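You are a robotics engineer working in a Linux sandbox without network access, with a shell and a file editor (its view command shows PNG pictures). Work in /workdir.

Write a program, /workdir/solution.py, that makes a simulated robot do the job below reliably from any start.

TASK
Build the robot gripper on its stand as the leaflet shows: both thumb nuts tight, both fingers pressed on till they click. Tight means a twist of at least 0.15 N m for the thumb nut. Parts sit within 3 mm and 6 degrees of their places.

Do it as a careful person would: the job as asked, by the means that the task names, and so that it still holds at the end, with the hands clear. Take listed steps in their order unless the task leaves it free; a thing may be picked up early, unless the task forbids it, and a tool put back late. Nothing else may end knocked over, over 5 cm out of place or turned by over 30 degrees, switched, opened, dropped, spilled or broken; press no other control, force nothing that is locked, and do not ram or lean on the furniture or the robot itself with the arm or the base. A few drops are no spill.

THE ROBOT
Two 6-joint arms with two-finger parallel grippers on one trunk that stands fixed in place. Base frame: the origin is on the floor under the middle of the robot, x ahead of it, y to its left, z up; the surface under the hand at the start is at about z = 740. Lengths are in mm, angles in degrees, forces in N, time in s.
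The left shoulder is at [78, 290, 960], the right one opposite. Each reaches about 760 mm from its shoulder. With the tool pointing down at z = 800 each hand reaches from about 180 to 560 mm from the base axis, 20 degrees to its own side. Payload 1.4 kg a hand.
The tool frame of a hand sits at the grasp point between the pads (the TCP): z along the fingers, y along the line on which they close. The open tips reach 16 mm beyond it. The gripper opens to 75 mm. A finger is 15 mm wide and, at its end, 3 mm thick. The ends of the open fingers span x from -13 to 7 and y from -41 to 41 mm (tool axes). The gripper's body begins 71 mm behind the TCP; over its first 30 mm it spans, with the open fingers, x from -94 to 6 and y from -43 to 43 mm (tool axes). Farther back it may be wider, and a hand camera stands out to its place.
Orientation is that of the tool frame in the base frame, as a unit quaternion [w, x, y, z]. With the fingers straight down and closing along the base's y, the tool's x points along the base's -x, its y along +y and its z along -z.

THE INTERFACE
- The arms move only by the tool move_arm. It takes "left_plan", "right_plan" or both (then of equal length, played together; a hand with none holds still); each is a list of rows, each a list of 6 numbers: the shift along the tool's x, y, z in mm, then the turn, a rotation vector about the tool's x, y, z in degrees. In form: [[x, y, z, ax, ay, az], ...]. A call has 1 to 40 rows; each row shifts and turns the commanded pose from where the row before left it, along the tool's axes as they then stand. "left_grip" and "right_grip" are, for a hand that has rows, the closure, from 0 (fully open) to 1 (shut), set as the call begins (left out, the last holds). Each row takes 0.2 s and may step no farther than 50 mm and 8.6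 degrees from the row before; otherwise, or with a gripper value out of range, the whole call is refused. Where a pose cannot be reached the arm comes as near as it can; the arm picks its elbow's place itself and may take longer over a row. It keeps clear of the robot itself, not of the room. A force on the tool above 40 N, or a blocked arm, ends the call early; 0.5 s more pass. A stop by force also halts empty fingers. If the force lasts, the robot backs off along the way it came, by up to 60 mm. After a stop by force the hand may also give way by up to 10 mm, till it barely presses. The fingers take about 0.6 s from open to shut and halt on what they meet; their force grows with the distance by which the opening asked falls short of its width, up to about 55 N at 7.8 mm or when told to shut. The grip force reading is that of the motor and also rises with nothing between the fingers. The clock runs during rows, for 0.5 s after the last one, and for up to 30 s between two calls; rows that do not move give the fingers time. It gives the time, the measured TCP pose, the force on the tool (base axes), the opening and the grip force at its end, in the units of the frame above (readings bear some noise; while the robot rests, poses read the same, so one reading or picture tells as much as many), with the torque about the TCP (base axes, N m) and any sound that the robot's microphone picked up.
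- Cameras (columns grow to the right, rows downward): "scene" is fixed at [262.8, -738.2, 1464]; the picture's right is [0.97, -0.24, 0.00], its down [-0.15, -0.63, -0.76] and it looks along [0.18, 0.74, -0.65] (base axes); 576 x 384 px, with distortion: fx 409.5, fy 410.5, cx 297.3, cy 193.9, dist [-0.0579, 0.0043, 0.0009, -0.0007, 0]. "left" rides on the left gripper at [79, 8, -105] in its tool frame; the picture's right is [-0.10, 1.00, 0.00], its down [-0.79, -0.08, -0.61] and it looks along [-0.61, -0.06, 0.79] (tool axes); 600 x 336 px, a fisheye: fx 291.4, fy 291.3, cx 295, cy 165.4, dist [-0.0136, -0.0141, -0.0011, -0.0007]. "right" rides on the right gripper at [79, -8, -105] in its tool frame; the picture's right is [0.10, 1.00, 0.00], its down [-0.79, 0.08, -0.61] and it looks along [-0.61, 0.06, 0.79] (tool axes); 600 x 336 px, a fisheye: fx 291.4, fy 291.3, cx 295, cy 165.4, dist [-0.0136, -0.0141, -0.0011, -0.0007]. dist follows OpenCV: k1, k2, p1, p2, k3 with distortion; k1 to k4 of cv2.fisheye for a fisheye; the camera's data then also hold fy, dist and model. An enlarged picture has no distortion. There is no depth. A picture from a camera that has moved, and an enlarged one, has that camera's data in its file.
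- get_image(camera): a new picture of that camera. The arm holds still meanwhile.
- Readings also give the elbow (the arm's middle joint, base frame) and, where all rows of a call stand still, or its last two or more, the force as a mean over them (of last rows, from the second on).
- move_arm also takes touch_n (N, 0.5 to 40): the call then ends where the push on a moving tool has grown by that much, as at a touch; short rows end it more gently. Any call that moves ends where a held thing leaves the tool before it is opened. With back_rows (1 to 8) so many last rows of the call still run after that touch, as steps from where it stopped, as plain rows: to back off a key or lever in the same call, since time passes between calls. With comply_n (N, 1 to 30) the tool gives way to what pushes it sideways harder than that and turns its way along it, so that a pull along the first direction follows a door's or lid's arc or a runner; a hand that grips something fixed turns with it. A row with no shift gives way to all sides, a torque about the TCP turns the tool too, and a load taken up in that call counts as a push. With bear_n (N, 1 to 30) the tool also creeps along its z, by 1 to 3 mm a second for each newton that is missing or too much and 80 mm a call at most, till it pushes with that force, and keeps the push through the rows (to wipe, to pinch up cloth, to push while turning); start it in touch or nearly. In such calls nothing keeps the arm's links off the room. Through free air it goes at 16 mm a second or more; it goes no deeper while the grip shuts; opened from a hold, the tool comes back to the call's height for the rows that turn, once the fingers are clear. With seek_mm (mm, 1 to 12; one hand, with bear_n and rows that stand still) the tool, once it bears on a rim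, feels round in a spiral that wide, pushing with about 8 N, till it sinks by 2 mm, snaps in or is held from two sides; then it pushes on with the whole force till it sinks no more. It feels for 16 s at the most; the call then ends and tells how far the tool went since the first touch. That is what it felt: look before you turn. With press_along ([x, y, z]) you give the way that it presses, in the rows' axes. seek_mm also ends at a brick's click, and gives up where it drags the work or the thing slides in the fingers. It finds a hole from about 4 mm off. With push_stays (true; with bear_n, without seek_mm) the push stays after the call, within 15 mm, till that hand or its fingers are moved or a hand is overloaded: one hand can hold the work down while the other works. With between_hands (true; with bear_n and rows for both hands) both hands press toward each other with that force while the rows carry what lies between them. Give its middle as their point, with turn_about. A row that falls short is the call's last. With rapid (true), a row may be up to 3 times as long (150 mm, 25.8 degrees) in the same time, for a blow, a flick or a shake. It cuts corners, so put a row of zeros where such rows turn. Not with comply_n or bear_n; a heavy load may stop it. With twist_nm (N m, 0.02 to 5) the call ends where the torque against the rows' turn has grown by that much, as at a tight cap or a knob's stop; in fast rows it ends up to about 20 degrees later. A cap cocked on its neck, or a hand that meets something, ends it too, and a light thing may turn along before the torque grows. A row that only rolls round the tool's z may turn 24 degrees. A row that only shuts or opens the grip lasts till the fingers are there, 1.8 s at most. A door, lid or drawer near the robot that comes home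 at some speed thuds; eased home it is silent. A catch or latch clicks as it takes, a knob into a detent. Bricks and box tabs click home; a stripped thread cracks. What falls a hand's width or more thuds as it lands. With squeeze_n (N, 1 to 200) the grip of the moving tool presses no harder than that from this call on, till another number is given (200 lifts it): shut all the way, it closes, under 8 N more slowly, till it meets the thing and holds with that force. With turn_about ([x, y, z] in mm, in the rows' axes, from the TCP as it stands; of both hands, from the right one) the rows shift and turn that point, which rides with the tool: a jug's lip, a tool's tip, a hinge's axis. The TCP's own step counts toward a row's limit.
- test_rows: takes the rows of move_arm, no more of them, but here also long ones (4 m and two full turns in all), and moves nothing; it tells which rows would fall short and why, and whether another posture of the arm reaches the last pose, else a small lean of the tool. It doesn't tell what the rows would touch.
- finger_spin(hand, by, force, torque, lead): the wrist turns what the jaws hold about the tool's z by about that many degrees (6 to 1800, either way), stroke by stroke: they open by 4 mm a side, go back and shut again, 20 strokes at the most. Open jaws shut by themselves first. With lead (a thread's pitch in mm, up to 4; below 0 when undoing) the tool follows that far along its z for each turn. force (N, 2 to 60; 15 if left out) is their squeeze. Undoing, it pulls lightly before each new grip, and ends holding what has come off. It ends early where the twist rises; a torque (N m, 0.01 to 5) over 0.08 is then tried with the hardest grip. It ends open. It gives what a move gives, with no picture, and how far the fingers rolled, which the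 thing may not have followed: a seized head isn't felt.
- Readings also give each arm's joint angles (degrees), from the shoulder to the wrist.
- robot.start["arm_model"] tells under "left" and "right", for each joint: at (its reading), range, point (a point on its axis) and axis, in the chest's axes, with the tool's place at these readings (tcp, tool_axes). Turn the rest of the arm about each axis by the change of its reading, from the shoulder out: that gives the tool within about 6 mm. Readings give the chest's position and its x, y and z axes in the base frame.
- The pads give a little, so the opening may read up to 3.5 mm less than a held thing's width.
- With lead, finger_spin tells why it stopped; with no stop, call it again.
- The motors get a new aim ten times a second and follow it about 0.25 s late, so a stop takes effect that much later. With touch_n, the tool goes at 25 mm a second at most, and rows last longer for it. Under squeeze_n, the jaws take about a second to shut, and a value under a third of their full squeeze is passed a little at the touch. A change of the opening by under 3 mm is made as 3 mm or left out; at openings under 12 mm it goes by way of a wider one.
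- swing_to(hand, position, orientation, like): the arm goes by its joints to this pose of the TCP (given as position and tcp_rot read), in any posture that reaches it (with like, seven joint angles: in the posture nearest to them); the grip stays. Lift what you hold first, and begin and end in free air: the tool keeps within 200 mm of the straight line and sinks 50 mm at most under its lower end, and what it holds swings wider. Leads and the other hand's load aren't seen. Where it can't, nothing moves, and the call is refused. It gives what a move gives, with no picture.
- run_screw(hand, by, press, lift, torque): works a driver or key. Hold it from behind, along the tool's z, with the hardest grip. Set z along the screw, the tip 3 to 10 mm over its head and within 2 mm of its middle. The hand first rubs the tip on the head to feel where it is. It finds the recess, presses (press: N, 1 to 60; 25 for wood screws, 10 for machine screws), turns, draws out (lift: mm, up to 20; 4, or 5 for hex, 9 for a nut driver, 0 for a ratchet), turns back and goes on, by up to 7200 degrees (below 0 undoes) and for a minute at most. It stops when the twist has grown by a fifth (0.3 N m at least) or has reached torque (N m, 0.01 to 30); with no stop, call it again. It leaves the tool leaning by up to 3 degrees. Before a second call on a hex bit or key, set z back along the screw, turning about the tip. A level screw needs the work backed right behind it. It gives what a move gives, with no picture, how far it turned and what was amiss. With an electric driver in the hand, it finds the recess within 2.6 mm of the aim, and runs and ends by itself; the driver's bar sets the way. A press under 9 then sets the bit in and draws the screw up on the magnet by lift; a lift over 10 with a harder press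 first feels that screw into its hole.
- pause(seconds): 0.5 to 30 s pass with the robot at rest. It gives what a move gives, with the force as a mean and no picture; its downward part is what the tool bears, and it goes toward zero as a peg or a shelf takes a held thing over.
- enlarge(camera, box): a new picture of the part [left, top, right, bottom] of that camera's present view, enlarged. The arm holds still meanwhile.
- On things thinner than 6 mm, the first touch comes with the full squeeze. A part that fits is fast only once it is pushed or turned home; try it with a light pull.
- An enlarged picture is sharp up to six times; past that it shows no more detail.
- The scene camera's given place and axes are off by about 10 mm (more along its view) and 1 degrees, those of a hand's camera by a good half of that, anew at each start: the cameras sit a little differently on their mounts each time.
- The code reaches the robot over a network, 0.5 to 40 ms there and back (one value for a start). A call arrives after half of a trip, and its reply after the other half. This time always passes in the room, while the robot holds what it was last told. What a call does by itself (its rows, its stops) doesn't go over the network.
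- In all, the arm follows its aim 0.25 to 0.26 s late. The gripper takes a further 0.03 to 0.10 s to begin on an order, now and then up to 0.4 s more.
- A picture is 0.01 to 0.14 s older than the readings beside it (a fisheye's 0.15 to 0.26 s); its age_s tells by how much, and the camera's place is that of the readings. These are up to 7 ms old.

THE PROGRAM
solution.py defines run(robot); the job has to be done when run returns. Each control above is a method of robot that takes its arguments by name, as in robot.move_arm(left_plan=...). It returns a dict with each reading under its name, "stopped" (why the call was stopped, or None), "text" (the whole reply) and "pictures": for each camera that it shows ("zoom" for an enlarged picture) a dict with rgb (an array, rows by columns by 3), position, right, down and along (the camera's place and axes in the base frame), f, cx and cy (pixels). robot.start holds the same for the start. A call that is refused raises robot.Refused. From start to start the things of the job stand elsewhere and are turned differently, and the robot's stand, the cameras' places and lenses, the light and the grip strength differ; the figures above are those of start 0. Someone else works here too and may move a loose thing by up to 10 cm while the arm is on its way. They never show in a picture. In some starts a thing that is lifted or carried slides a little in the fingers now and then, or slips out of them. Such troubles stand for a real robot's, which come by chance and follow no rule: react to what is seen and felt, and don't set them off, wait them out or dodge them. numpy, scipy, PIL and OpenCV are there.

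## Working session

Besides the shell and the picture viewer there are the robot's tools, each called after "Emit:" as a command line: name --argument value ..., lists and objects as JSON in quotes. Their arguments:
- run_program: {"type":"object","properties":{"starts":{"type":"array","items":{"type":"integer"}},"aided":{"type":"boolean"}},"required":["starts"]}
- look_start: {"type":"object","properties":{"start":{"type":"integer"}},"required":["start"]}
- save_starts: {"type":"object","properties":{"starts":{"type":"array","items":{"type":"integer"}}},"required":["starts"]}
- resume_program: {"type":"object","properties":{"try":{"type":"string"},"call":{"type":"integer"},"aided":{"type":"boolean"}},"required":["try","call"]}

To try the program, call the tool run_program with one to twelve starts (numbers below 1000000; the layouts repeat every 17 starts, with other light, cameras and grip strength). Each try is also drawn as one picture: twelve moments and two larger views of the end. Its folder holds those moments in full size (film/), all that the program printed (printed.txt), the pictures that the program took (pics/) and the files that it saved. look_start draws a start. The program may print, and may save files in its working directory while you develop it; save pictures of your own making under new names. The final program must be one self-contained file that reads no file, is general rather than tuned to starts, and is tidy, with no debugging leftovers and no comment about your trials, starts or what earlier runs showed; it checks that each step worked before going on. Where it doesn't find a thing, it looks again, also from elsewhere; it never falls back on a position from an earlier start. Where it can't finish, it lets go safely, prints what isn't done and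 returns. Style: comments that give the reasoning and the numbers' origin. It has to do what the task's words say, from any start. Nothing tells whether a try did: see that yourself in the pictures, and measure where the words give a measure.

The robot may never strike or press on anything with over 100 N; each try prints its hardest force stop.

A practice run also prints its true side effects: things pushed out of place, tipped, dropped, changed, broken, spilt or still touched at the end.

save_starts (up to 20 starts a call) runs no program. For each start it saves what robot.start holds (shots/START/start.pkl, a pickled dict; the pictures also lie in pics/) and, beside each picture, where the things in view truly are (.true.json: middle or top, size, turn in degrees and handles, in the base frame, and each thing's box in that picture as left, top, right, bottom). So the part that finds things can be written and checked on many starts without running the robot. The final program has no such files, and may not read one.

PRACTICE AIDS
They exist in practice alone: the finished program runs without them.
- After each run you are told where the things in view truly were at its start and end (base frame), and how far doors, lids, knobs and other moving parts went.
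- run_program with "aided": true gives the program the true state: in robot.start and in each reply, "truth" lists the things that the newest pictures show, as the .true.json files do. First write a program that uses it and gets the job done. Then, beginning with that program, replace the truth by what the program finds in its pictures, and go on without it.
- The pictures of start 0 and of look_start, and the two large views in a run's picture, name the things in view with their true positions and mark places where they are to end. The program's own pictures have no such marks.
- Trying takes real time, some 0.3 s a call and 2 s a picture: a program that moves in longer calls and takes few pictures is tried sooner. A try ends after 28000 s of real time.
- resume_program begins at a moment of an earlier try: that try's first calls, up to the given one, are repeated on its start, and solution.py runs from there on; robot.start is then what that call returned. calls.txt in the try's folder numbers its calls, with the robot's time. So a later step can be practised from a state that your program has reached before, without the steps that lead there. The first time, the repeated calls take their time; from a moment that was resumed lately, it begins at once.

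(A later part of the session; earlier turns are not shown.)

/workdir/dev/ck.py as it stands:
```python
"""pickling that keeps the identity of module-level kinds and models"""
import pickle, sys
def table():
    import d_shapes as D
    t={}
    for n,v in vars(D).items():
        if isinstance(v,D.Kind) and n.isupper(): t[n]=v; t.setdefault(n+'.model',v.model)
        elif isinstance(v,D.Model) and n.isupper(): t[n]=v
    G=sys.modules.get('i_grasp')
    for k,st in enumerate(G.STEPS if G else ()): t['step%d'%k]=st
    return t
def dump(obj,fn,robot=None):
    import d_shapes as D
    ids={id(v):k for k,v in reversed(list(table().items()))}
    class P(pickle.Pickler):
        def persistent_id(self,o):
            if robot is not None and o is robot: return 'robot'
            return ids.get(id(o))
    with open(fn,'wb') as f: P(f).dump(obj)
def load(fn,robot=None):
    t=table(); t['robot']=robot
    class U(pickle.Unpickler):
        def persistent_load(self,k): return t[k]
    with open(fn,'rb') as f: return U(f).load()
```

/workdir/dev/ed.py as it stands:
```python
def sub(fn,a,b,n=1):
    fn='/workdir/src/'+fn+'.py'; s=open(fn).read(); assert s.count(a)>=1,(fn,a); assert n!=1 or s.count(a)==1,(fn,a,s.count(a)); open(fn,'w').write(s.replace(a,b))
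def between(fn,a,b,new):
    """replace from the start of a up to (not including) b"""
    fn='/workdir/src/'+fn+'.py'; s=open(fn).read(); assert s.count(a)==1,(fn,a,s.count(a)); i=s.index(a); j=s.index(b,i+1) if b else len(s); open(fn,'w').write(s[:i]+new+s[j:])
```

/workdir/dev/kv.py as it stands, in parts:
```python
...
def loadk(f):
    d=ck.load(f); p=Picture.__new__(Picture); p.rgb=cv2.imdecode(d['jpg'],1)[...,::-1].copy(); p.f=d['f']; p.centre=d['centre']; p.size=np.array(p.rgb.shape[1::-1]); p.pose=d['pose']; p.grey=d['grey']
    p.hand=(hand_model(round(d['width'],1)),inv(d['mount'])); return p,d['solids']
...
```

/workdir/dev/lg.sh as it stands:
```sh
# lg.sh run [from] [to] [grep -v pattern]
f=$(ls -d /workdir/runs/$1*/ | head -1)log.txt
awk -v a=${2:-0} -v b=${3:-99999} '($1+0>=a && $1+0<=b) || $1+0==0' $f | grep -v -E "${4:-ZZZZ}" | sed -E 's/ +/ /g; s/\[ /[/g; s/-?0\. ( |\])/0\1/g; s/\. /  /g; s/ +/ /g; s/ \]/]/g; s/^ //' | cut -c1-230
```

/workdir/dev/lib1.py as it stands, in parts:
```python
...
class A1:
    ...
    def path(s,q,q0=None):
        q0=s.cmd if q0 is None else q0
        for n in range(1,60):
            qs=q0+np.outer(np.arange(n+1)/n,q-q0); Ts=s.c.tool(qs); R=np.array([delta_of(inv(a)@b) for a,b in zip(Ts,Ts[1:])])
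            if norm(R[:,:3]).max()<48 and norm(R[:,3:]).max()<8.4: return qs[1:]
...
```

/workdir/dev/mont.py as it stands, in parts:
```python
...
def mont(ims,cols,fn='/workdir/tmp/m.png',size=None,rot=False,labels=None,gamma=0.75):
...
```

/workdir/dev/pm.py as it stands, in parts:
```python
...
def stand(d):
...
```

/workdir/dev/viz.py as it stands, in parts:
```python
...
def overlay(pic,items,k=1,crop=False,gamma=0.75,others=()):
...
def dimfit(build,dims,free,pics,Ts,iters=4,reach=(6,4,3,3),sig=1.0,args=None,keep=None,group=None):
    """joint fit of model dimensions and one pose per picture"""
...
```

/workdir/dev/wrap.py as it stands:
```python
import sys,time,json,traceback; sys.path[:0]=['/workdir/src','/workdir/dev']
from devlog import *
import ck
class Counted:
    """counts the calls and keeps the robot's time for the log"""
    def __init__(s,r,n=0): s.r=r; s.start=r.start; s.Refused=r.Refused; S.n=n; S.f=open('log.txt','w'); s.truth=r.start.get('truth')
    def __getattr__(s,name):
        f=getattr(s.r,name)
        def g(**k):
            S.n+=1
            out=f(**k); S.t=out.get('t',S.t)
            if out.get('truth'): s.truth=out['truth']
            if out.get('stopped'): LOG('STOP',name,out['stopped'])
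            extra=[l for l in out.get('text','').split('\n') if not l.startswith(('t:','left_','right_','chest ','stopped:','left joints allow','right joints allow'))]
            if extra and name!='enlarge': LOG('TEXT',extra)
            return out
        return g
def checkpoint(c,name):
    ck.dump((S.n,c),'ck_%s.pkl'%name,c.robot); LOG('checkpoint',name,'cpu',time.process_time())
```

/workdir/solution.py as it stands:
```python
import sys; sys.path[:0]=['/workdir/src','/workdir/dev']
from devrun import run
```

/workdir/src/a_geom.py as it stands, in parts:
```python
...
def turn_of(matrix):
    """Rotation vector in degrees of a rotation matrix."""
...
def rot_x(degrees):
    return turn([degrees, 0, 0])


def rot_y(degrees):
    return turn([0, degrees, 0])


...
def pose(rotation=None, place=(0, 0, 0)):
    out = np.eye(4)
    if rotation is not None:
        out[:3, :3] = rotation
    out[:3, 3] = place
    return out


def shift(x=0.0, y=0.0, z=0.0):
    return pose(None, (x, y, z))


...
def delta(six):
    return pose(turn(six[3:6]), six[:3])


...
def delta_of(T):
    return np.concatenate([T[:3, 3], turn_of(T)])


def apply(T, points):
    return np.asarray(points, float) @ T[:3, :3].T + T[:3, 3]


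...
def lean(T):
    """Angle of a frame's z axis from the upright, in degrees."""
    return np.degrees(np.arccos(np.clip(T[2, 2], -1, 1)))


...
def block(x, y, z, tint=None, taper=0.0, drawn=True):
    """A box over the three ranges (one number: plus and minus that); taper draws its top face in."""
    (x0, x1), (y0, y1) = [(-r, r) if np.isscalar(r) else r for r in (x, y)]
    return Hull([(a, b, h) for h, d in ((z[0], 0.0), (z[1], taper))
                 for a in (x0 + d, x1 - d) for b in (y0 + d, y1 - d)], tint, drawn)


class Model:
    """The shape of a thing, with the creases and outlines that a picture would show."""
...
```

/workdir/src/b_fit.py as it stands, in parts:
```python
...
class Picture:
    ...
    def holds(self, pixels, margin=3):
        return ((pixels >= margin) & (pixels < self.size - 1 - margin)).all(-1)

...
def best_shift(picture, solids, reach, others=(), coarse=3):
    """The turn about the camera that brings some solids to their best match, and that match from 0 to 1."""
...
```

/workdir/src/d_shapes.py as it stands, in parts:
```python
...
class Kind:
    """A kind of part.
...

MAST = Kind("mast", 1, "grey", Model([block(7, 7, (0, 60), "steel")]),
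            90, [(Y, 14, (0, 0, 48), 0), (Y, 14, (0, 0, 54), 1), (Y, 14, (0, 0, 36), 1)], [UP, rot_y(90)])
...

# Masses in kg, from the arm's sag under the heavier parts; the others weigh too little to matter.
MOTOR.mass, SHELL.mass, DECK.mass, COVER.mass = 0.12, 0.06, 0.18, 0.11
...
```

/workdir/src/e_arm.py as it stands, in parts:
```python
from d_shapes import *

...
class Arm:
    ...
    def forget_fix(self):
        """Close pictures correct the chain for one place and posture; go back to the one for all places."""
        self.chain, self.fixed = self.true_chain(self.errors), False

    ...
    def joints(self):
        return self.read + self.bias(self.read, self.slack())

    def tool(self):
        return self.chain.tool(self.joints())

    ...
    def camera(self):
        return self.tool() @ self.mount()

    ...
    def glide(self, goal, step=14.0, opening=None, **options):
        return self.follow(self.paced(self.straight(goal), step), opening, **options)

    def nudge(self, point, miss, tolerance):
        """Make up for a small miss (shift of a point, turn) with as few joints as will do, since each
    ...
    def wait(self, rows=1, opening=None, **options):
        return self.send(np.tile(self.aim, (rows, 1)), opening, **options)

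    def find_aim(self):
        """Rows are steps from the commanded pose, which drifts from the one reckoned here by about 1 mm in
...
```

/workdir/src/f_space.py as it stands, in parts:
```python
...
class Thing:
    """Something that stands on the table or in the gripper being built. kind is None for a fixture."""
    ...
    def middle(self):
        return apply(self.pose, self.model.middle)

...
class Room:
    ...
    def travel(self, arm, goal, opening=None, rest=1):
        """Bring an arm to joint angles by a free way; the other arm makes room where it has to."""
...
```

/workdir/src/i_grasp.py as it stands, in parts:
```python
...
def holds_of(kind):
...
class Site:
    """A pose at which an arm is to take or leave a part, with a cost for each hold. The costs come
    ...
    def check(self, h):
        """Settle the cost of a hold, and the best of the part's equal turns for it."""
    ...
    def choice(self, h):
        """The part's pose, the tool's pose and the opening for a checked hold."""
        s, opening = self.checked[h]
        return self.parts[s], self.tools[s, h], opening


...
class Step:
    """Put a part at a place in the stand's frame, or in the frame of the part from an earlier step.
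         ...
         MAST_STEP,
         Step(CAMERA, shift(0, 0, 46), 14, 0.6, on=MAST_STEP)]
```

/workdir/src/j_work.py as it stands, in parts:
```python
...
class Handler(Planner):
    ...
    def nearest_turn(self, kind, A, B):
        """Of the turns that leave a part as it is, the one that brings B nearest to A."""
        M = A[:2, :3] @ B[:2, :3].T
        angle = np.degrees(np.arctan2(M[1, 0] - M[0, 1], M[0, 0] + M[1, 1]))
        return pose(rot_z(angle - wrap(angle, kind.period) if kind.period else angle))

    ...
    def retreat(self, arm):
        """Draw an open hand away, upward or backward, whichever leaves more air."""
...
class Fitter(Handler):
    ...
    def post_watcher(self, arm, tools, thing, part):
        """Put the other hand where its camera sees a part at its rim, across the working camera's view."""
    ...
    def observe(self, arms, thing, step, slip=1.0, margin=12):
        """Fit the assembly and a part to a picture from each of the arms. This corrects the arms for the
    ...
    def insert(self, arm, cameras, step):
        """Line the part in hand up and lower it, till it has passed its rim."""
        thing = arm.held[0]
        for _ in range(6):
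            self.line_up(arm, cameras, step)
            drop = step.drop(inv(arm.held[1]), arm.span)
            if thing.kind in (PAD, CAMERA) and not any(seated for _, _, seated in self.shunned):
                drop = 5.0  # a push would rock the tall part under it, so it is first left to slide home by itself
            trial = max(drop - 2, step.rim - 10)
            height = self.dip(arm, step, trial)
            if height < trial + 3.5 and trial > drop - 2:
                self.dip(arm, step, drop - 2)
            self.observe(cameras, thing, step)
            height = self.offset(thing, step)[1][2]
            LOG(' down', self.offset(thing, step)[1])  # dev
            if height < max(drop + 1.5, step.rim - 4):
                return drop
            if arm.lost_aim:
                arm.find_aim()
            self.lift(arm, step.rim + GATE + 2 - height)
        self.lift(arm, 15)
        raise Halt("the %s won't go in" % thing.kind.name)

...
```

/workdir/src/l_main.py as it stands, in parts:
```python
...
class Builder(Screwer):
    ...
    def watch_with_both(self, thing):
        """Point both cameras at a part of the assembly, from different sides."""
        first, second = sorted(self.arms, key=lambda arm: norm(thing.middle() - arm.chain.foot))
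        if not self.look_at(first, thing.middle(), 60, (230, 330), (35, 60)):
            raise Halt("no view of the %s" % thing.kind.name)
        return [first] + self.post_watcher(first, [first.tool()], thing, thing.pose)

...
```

View /workdir/tmp/m.png

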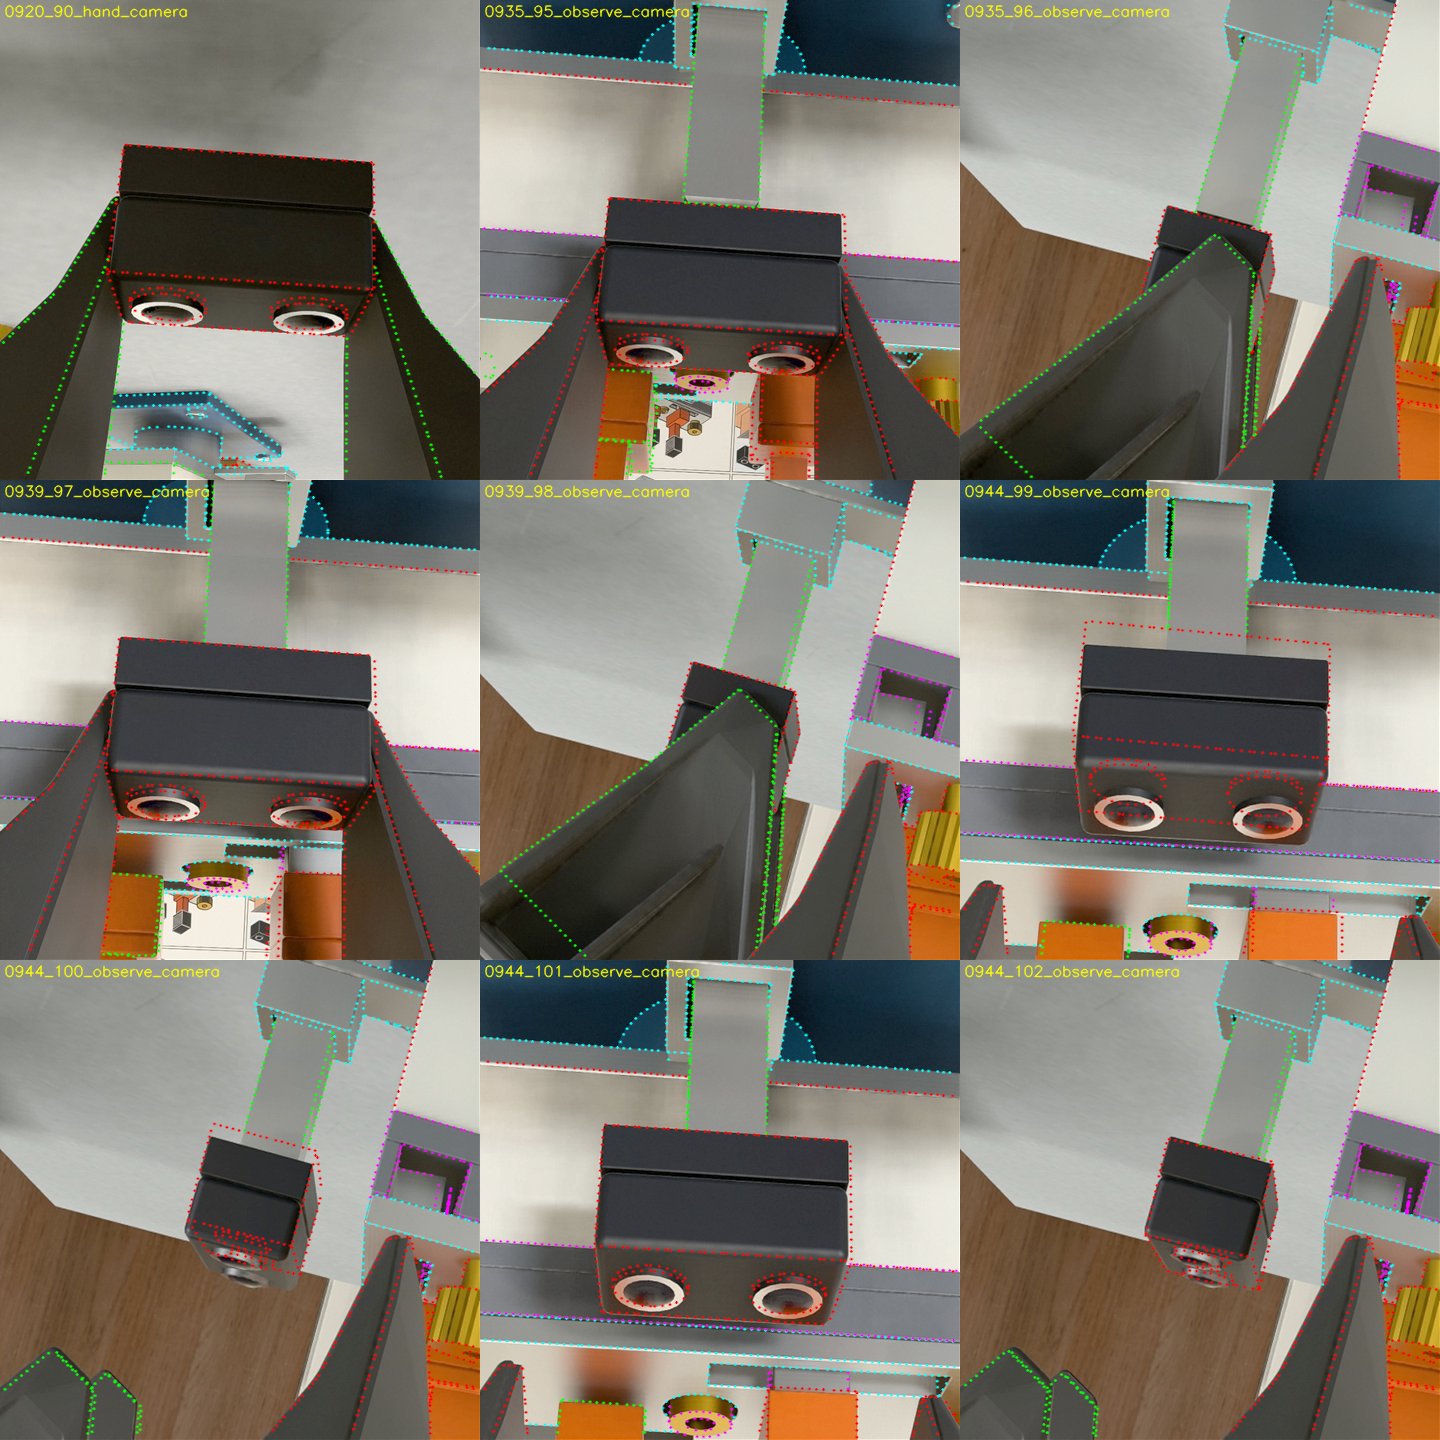

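```bash
cd /workdir; sh dev/lg.sh 040 833 876 'nudge|TEXT .stopped|blob|review' | cut -c1-250 | grep -v gate | tail -22; python dev/kv.py 040 860 871 876 889-893 991 cols=4 size=380
```

```text
857 1245.3 observe [fing:190/0.58 fing:285/0.81 stand:114/0.89 cove:138/0.84 fing:108/0.50 fing:181/0.70 cove:90/0.78 deck:80/0.64] [-0.1 0 0.2 0 0.2 0.2 -0.1 0.1 -0.1 0.1 0 0]
858 1247.4 dip to 13 [-1.92 0.06 21.25 0.32 -0.12 -0.09] [5 3.2 4.4]
860 1247.4 observe [fing:200/0.61 fing:201/0.84 stand:66/0.88 cove:141/0.83 fing:104/0.51 fing:124/0.71 stand:36/0.89 cove:138/0.80 deck:80/0.58] [-0.1 -0 0.2 -0.1 0.1 -0.1 0.4 0.1 0.1 -1.3 -0.4 0.2]
860 1247.4 down [-0.47 0.42 21.51 -0.17 1.31 -0.24]
863 1249.1 observe [fing:185/0.56 fing:250/0.81 stand:129/0.87 cove:157/0.83 deck:65/0.71 fing:119/0.44 fing:181/0.69 cove:128/0.84 deck:77/0.57] [0.1 -0 -0.2 0 0.1 -0.2 -0 -0 -0.1 1.2 0.5 -0.1]
867 1251.7 observe [fing:188/0.54 fing:263/0.80 stand:109/0.91 cove:148/0.83 fing:108/0.47 fing:181/0.68 cove:91/0.77 deck:79/0.52] [0.1 0 -0.1 -0.1 -0.8 -0.2 -0.3 0 -0.1 0.1 0 0]
868 1253.8 dip to 13 [-0.8 0.18 11.49 -0.05 0.09 -0.13] [0.7 -0.6 2.6]
869 1255.0 dip to 3.00 [-0.91 -0.32 2.61 -0.1 0.09 -0.07] [0.2 0.5 2.9]
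871 1255.0 observe [fing:192/0.65 fing:183/0.83 stand:39/0.86 cove:117/0.85 fing:100/0.50 fing:92/0.69 stand:39/0.94 cove:152/0.74 deck:87/0.53] [0 -0.3 0 -0.1 -0.6 -0.1 -0.1 0 0.2 -0.3 -0.6 0.2]
871 1255.0 down [-0.44 0.81 2.3 -0.09 0.47 -0.06]
876 1259.1 observe [fing:194/0.87 fing:184/0.85 stand:197/0.83 cove:212/0.77 deck:66/0.76 fing:138/0.61 fing:87/0.73 stand:41/0.88 cove:109/0.75 deck:88/0.64] [-1.8 0.6 0.2 0.8 -1 0.1 -0.3 0 0.1 -1.1 0.3 0]
876 1259.1 guesses [0.72 0.52]
876 1259.1 SEATED finger pad [-0.41 1.09 0.63 1.16 0.09 0.16] 0.72
876 1259.1 checkpoint 15 cpu 38.78
876 1259.1 plan mast@[443, 95, 774]/0.67 4.42 [[r [443 95.] 14 30 0.73] [r seat 14 30 2.70]]
File "/workdir/dev/devrun.py", line 33, in run
c.bring(step.kind,step)
~~~~~~~^^^^^^^^^^^^^^^^
File "/workdir/src/l_main.py", line 102, in bring
raise Stuck(str(trouble or "the %s never got to its place" % kind.name))
i_grasp.Stuck: the camera never got to its place

12
```

View /workdir/tmp/m.png

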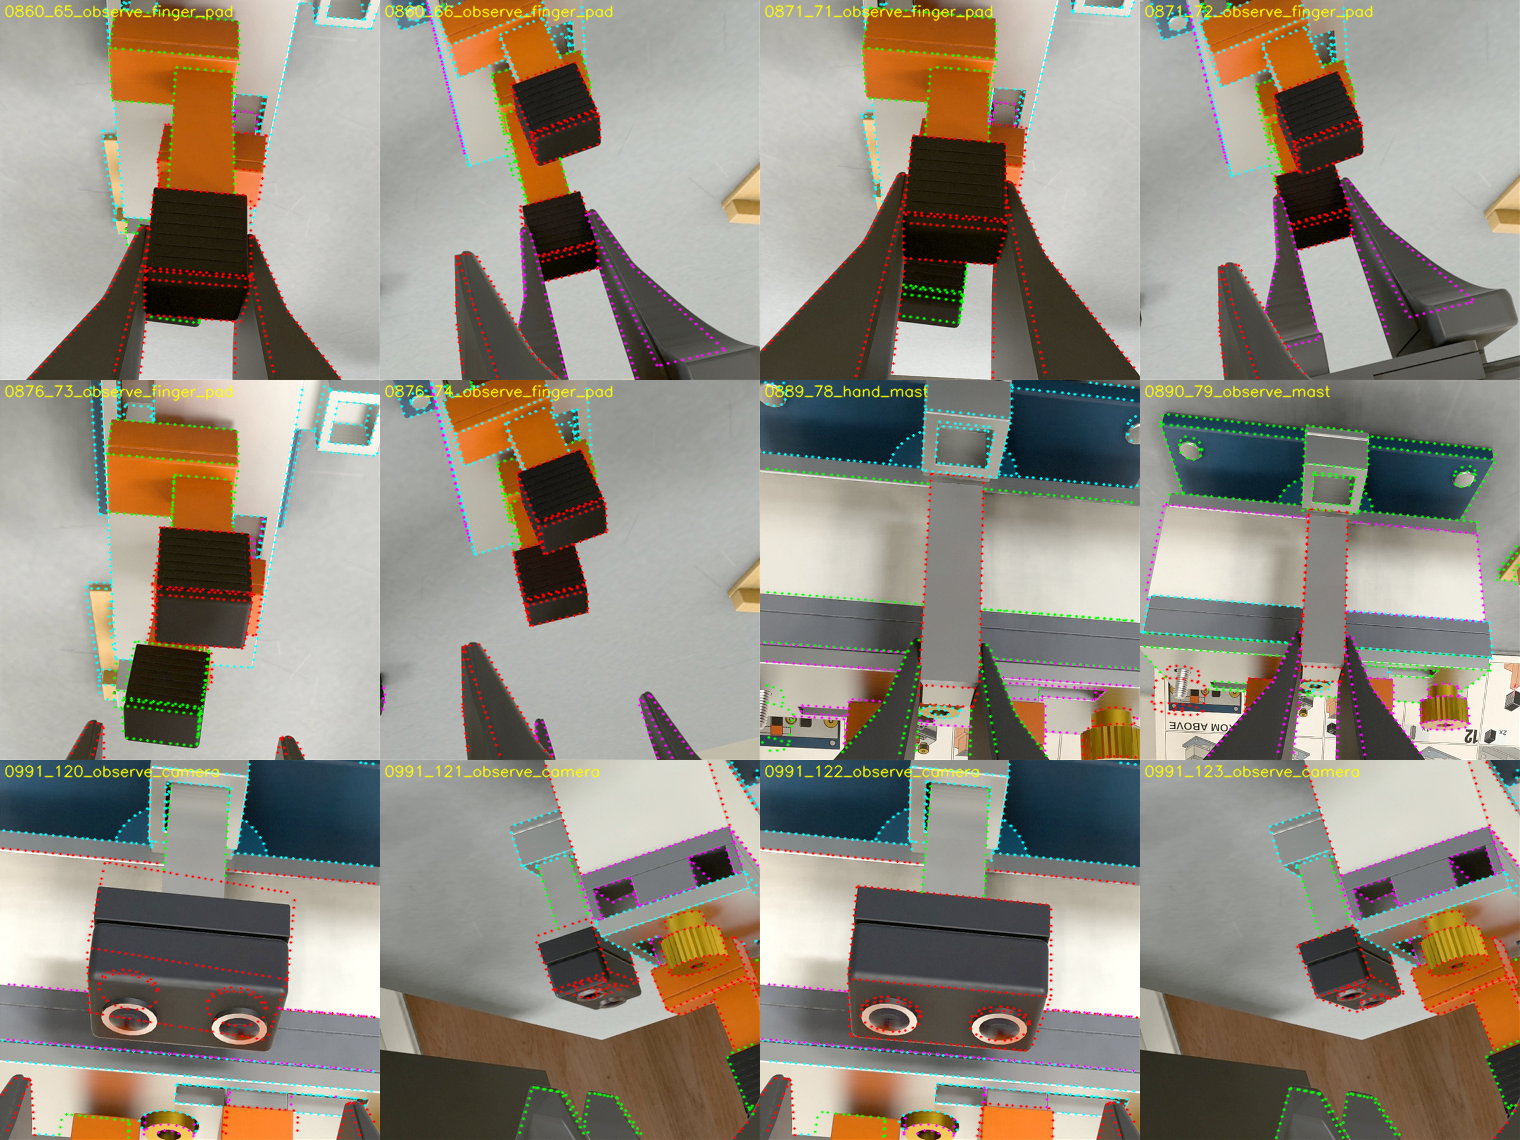

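```bash
cd /workdir; cat > dev/camfit.py <<'E'
from kv import *
from types import SimpleNamespace as NS
R='/workdir/runs/040_start25/k/'
def cam(g):
    return [block(g.hx,g.hy,(0,g.z1),'black'),block(g.hx-1.5,g.hy-1.5,(g.z1,g.z2),'black',drawn=False),block(g.cx,g.cy,(g.z2,g.z3),'black')]+[Rod(s*g.lx,0,g.lr,g.z3-1,g.lz,'black') for s in (-1,1)]+[Rod(s*g.lx,0,g.li,g.z3,g.lz+.02,'bright') for s in (-1,1)]
d=dict(hx=21,hy=12,z1=9.2,z2=10.2,cx=20.7,cy=11.7,z3=23.5,lx=11.5,lr=6,lz=25.5,li=4.3)
use=[]
fs=[f for f in sorted(glob.glob(R+'*camera.pkl')) if int(os.path.basename(f).split('_')[1]) in (88,89,90,95,97,101,102,103,104,105,122,123,124,125,126,128,129,134,135)]
for f in fs:
    p,s=loadk(f); T=s[0][1]; o=[x for x in s[1:] if x[0] is not MAST.model]
    m=Model(cam(NS(**d)))
    ch,sc=best_shift(p,[(m,T)],30,o); T=ch@T
    r=fit([(p,m,o)],lambda v:[T@delta(v)],[6,6,6,3,3,3]); T=T@delta(r.values)
    print(round(r.share,2),r.counts,end='; ')
    if r.share>.45 and r.counts[0]>110: use.append((p,T))
print(len(use))
d,Ts=dimfit(lambda d:Model(cam(NS(**d))),d,['hy','z1','z2','cx','cy','z3','lx','lr','lz','li'],[u[0] for u in use],[u[1] for u in use],iters=6,reach=(12,8,6,4,3))
mont([overlay(p,[(Model(cam(NS(**d))),T)],crop=490,gamma=.6) for (p,_),T in zip(use,Ts)][::2][:9],3)
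E
python dev/camfit.py
```

```text
0.63 [509]; 0.62 [530]; 0.71 [514]; 0.75 [487]; 0.72 [510]; 0.7 [537]; 0.76 [330]; 0.69 [516]; 0.68 [544]; 0.73 [525]; 0.68 [542]; 0.76 [250]; 0.7 [514]; 0.69 [545]; 0.69 [527]; 0.72 [507]; 0.72 [529]; 0.77 [509]; 0.77 [509]; 19
hy=11.71(0.06) z1=8.91(0.02) z2=9.16(0.04) cx=20.74(0.02) cy=11.05(0.04) z3=23.64(0.04) lx=12.05(0.02) lr=6.05(0.02) lz=25.61(0.04) li=4.36(0.02)
```

View /workdir/tmp/m.png

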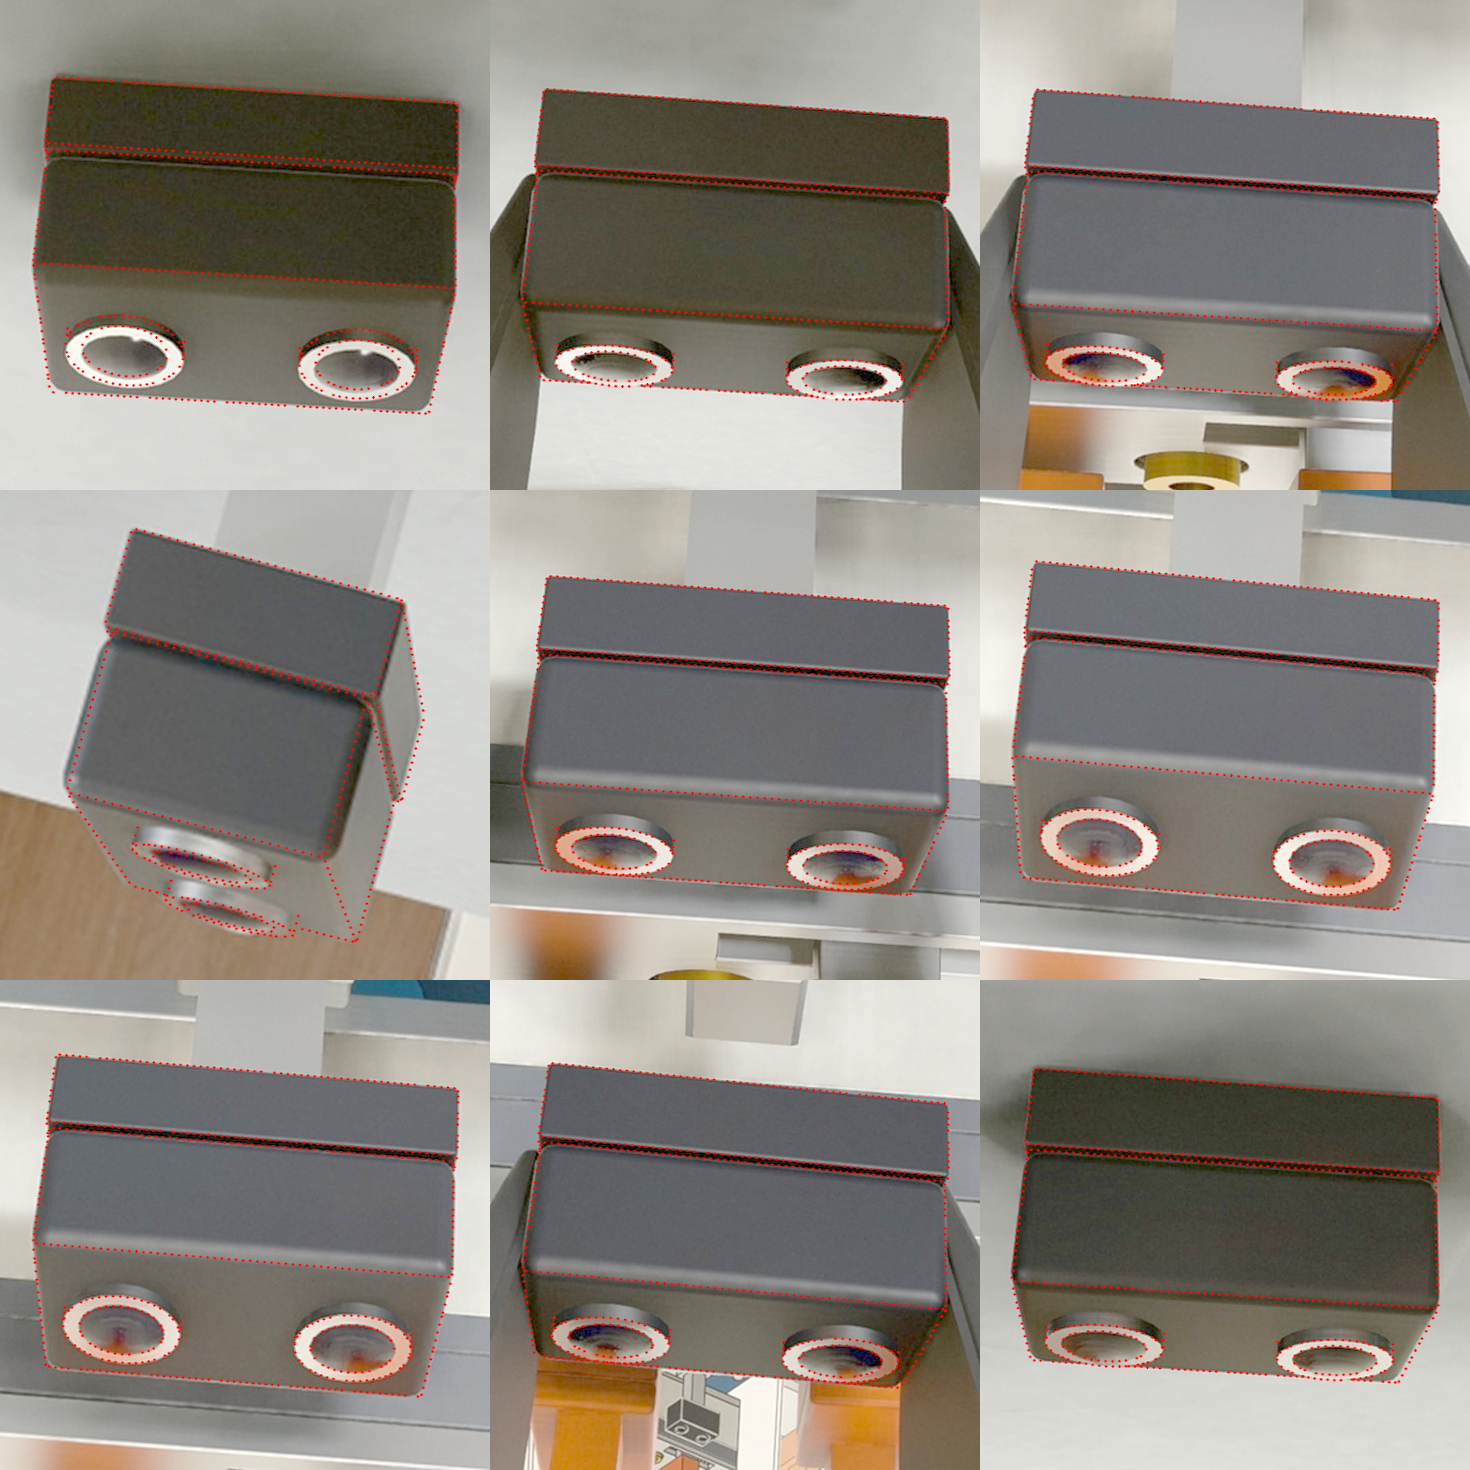

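```bash
cd /workdir/dev; python - <<'E'
from ed import *
between('d_shapes','MAST = Kind(','# Masses in kg','''MAST = Kind("mast", 1, "grey", Model([block(7, 7, (0, 58.5), "steel"), block(7, 7, (58.5, 60), "steel", taper=1.5)]),
            90, [(Y, 14, (0, 0, 48), 0), (Y, 14, (0, 0, 54), 1), (Y, 14, (0, 0, 36), 1)], [UP, rot_y(90)])

CAMERA = Kind("camera", 1, "black", Model(
    [block(21, 11.9, (0, 8.9), "black"), block(20.75, 11.5, (8.9, 23.6), "black")]
    + [Rod(x, 0, 6.05, 23.6, 25.6, "bright") for x in (-12, 12)],
    [block(7.6, 7.6, (0, 8.9))] + [Rod(x, 0, 4.35, 25.4, 25.6) for x in (-12, 12)]),
    180, [(Y, 24, (0, 0, 14), 0), (X, 42, (0, 0, 14), 0), (Y, 24, (0, 0, 11.5), 1), (X, 42, (0, 0, 11.5), 1)],
    [UP, OVER, rot_x(90), rot_y(90)])

''')
sub('i_grasp','Step(CAMERA, shift(0, 0, 46), 14, 0.6, on=MAST_STEP)','Step(CAMERA, shift(0, 0, 51), 9, 1.4, on=MAST_STEP)')
sub('j_work','drop = 5.0  # a push','drop = 4.0  # a push')
E
cat > /workdir/dev/exp1.py <<'E'
from devrun import *
import devrun
def nominal(c,step): return (nominal(c,step.on) if step.on else c.stand.pose)@step.place
def report(c,tag):
    R=c.stand.pose[:3,:3].T; out=[]
    for k in (6,13,7,14):
        st=STEPS[k]; t=c.placed[st]; N=nominal(c,st); N=N@c.nearest_turn(t.kind,inv(N)@t.pose,np.eye(4))
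        out+=[R@(t.middle()-apply(N,t.model.middle))]+([R@turn_of(t.pose[:3,:3]@N[:3,:3].T)] if k<10 else [])
    LOG('ABS',tag,*[o.round(1) for o in out])
def final_check(c):
    pads=STEPS[13:15]
    mid=Thing(PAD,c.stand.pose@shift(0,0,140))
    cams=c.watch_with_both(mid)
    def look(tag):
        for st in pads: c.observe(cams,c.placed[st],st,0.5,25)
        report(c,tag)
    for k in range(7):
        look(k); c.robot.pause(seconds=30)
    # straighten one finger by closing the jaws on it at its nominal place
    for fst,axis in ((STEPS[11],1),(STEPS[12],0)):
        for a in c.arms: a.forget_fix()
        f=c.placed[fst]; holds=holds_of(FINGER); best=(np.inf,)
        for arm in c.arms:
            site=Site(c,arm,f,holds,nominal(c,fst))
            for h in np.argsort(site.costs):
                if site.costs[h]>=best[0]: break
                if abs(holds.tools[h][axis,1])<.9: continue
                site.check(h)
                if site.costs[h]<best[0]: best=(site.costs[h],h,site)
        LOG('grip',best[:2])
        if len(best)<2: continue
        _,h,site=best; arm=site.arm; part,tool,opening=site.choice(h)
        LOG(arm.side,holds.widths[h],180-lean(tool),opening,apply(holds.tools[h],PINCH))
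        w=c.post_watcher(arm,[tool,tool@shift(0,0,-STANDOFF)],f,f.pose)
        c.travel(arm,arm.chain.joints(tool@shift(0,0,-STANDOFF)),opening); arm.find_aim()
        cams=[arm]+w; pst=STEPS[STEPS.index(fst)+2]
        c.observe(cams,c.placed[pst],pst,.5,25); arm.glide(tool,12,rest=2)
        for _ in range(3):
            c.observe(cams,c.placed[pst],pst,.5,25); now=arm.tool(); miss=delta_of(inv(now)@tool); LOG('miss',miss)
            if abs(miss[1])<.6: break
            arm.nudge(now[:3,3],(miss.reshape(2,3)@now[:3,:3].T).ravel(),np.repeat([0.7,2.0],3))
        arm.wait(6,opening=0,squeeze_n=15); LOG('shut',arm.width)
        c.observe(cams,c.placed[pst],pst,.5,25); report(c,'held')
        arm.wait(3,opening); c.retreat(arm)
        for k in range(4):
            c.observe(cams,c.placed[pst],pst,.5,25); report(c,'after'); c.robot.pause(seconds=15)
Builder.final_check=final_check
E
cd /workdir; sed -i 's/from devrun/from exp1/' solution.py; python -c "
import sys; sys.path[:0]=['src','dev']
import exp1"
```

```text
(no output)
```

Emit:
resume_program --try "037_start25" --call 695

```text
start 25: the program ran to its end; ended at 1337 s after 235 calls; force stops 0; side effects: none; picture: runs/041_start25/film.png
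truly, at the start (base frame, mm): gear motor middle [534.0, -172.0, 769.0], turned -170.0 degrees; driver board middle [439.0, 147.0, 764.0], turned -88.0 degrees; capacitor middle [504.0, -28.0, 755.0], turned -115.0 degrees; gripper shell middle [441.0, 347.0, 763.0], turned -47.0 degrees; guide deck middle [308.0, 395.0, 748.0], turned -96.0 degrees; brass pinion middle [536.0, 126.0, 750.0], turned 58.0 degrees; slotted cover middle [602.0, -343.0, 761.0], turned -121.0 degrees; toothed rack middle [203.0, 375.0, 757.0], turned 107.0 degrees; finger pad middle [210.0, -438.0, 753.0], turned -43.0 degrees; toothed rack middle [386.0, 102.0, 757.0], turned -90.0 degrees; finger pad middle [427.0, -443.0, 753.0], turned 40.0 degrees; camera mast middle [441.0, 97.0, 776.0], turned -88.0 degrees; wrist camera middle [276.0, -363.0, 752.0], turned 160.0 degrees; thumb nut middle [266.0, -202.0, 749.0], turned -112.0 degrees; gripper finger middle [241.0, 4.0, 748.0], turned 53.0 degrees; thumb nut middle [444.0, -137.0, 749.0], turned -41.0 degrees
truly, at the end (base frame, mm): gripper shell middle [415.0, -45.0, 799.0], turned -90.0 degrees; guide deck middle [414.0, -44.0, 830.0], turned 90.0 degrees; brass pinion middle [414.0, -45.0, 838.0], turned 39.0 degrees; slotted cover middle [415.0, -45.0, 842.0], turned -90.0 degrees; toothed rack middle [432.0, -62.0, 845.0], turned 90.0 degrees; finger pad middle [420.0, -24.0, 905.0], turned 90.0 degrees; toothed rack middle [398.0, -29.0, 845.0], turned -90.0 degrees; finger pad middle [364.0, -489.0, 753.0], turned 54.0 degrees; camera mast middle [441.0, 97.0, 776.0], turned -87.0 degrees; wrist camera middle [276.0, -363.0, 752.0], turned 160.0 degrees; thumb nut middle [436.0, -222.0, 749.0], turned -20.0 degrees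; gripper finger middle [422.0, -67.0, 882.0], turned 89.0 degrees; thumb nut middle [415.0, 16.0, 853.0], turned 155.0 degrees; gripper finger middle [410.0, -24.0, 882.0], turned -89.0 degrees; board holder middle [440.0, 123.0, 749.0], turned -87.0 degrees; gripper leaflet middle [701.0, 20.0, 873.0], turned -87.0 degrees
done 13
```

```bash
cd /workdir; sh dev/lg.sh 041 790 1200 'nudge|gate|TEXT .stopped|blob|review|observe|guesses' | cut -c1-200 | head -70
```

```text
790 1180.8 plan finger pad@[210, -439, 751]/0.80 17.87 [[r [210 -439.] 23 40 5.11] [r [400 -340.] 23 40 2.42] [r [400 -340.] 23 20 0.20] [r seat 23 20 1.82]]
793 1186.9 hover 0.83 [-0.39 -0.62 1.99 0.12 0.27 -0.29]
795 1189.0 at grip 0.61 [-0.13 0.19 1.45 -0.02 0.28 0.11]
796 1191.7 shut 21.40 23.00 31.00
798 1193.4 in hand 0.67 [-1.22 0.14 -0.07 -0.04 -0.64 0.13] 21.40
798 1193.4 plan finger pad@[211, -438, 751]/0.80 8.57 [[r seat 23 41 8.57]]
799 1197.4 watcher True 3479 200 264.00 0.00 0.11
802 1202.9 in hand 0.64 [-1.08 -0.06 0.65 -0.18 -1.1 -0.2] 21.40
817 1216.2 dip to 13 [1.8 1.25 22.2 1.44 -0.1 -0.25] [-7 -3.6 1.3]
819 1216.2 down [1.03 1.76 22.5 0.74 -0.36 -0.24]
823 1220.1 dip to 13 [1.27 0.88 21.57 0.61 -0.41 0.11] [-0.6 -2.9 5.6]
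825 1220.1 down [0.94 1.35 22.43 -0.27 -0.92 0.1]
832 1225.6 dip to 13 [0.74 2.78 22.85 1.7 0.34 0.13] [-0.7 -1.8 4.3]
834 1225.6 down [1.19 0.38 22.22 2.39 0.35 0.13]
846 1236.8 dip to 13 [2.75 0.96 22.36 0.77 -0.47 0.08] [5.8 -0.7 2.3]
848 1236.8 down [2.6 -0.01 21.93 1.52 -0.46 0.19]
856 1243.4 dip to 13 [2.7 1.48 22.45 1.7 -0.01 -0.05] [-0.1 -0.8 4.8]
858 1243.4 down [2.14 0.71 22.06 2.32 -0 -0.07]
868 1252.2 dip to 13 [2.57 1.36 21.87 1.16 -0.27 0.09] [1.8 -2.2 6.2]
870 1252.2 down [2.59 0.07 21.85 1.5 -0.84 0.2]
872 1255.4 HALT the finger pad won't go in
872 1255.4 plan finger pad@[424, -23, 923]/0.80 11.02 [[r [400 -340.] 23 40 1.86] [r [400 -340.] 16 20 0.20] [r seat 16 15 1.96]]
875 1276.5 in hand 0.70 [0.12 0.57 1.77 -0.11 0.05 0.17] 21.40
879 1282.0 plan finger pad@[400, -340, 751]/0.80 2.16 [[r [400 -340.] 16 20 0.20] [r seat 16 15 1.96]]
883 1290.7 hover 0.75 [2.08 1.86 -0.61 1.24 -0.14 0.13]
885 1292.8 at grip 0.54 [3.26 0.02 -0.4 0.04 -0.02 -0.09]
887 1294.1 at grip 0.47 [-3.5 0.61 1.45 -0.09 -0.97 0.02]
889 1295.4 at grip 0.47 [-1.02 -0.32 0.2 0.52 -0.3 0.62]
890 1298.1 shut 14.70 16.00 31.50
892 1299.8 in hand 0.69 [-0.35 -0.12 0.08 -0.6 -2.02 0.4] 14.70
892 1299.8 plan finger pad@[402, -342, 751]/0.80 2.20 [[r seat 16 13 2.20]]
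893 1305.2 watcher True 3518 200 310.41 0.05 0.18
895 1311.0 watcher True 3536 200 309.02 0.00 0.17
897 1311.7 in hand 0.74 [-0.06 -0.03 0.17 0.12 -0.3 -0.03] 14.70
907 1319.1 dip to 13 [-0.39 0.08 13.54 0.23 0.39 -0.07] [7.5 6.4 1.3]
908 1320.4 dip to -2.00 [0.51 -0.31 1.18 0.22 -0.27 -0.21] [7.7 5.8 3]
910 1320.4 down [0.31 -0.02 1.15 0.55 -0.34 0.11]
915 1324.5 pressed 6 False [0.42 0.04 1.29 1.16 -0.47 -0.01]
920 1328.1 pressed 12 False [0.94 -0.07 2.08 -0.31 -0.85 0.04]
925 1332.0 resought 200/342 [fing:167/0.66 fing:196/0.12 pini:56/0.37 thum:108/0.71 cove:113/0.81 fing:89/0.69 fing:251/0.02 thum:75/0.69 cove:124/0.76 deck:37/0.83] [0.2 0.1 -0.2 -0.6 0.1 0.1 -0.1 0.
925 1332.0 pressed 20 False [0.72 -0.31 4.92 -0.51 -0.14 -1.25]
930 1336.8 resought 193/344 [fing:268/0.56 fing:122/0.00 pini:72/0.79 thum:119/0.57 cove:208/0.77 fing:168/0.25 thum:75/0.74 cove:120/0.74 deck:36/0.85] [1.2 0.5 -0 1.8 2.3 0.5 0 0 -0 0 0 0]
930 1336.8 SEATED finger pad [3.81 -2.82 8.08 -1.8 5.56 -2.13] 0.42
930 1336.8 HALT the finger pad doesn't sit right
930 1336.8 Traceback (most recent call last):
File "/workdir/dev/devrun.py", line 33, in run
c.bring(step.kind,step)
~~~~~~~^^^^^^^^^^^^^^^^
File "/workdir/src/l_main.py", line 94, in bring
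if self.leg(thing, step):
~~~~~~~~^^^^^^^^^^^^^
File "/workdir/src/l_main.py", line 60, in leg
h, site = self.plan(thing, step, self.shunned)
~~~~~~~~~^^^^^^^^^^^^^^^^^^^^^^^^^^^
File "/workdir/src/i_grasp.py", line 189, in plan
raise Stuck("no grip brings the %s to its place" % thing.kind.name)
i_grasp.Stuck: no grip brings the finger pad to its place
```

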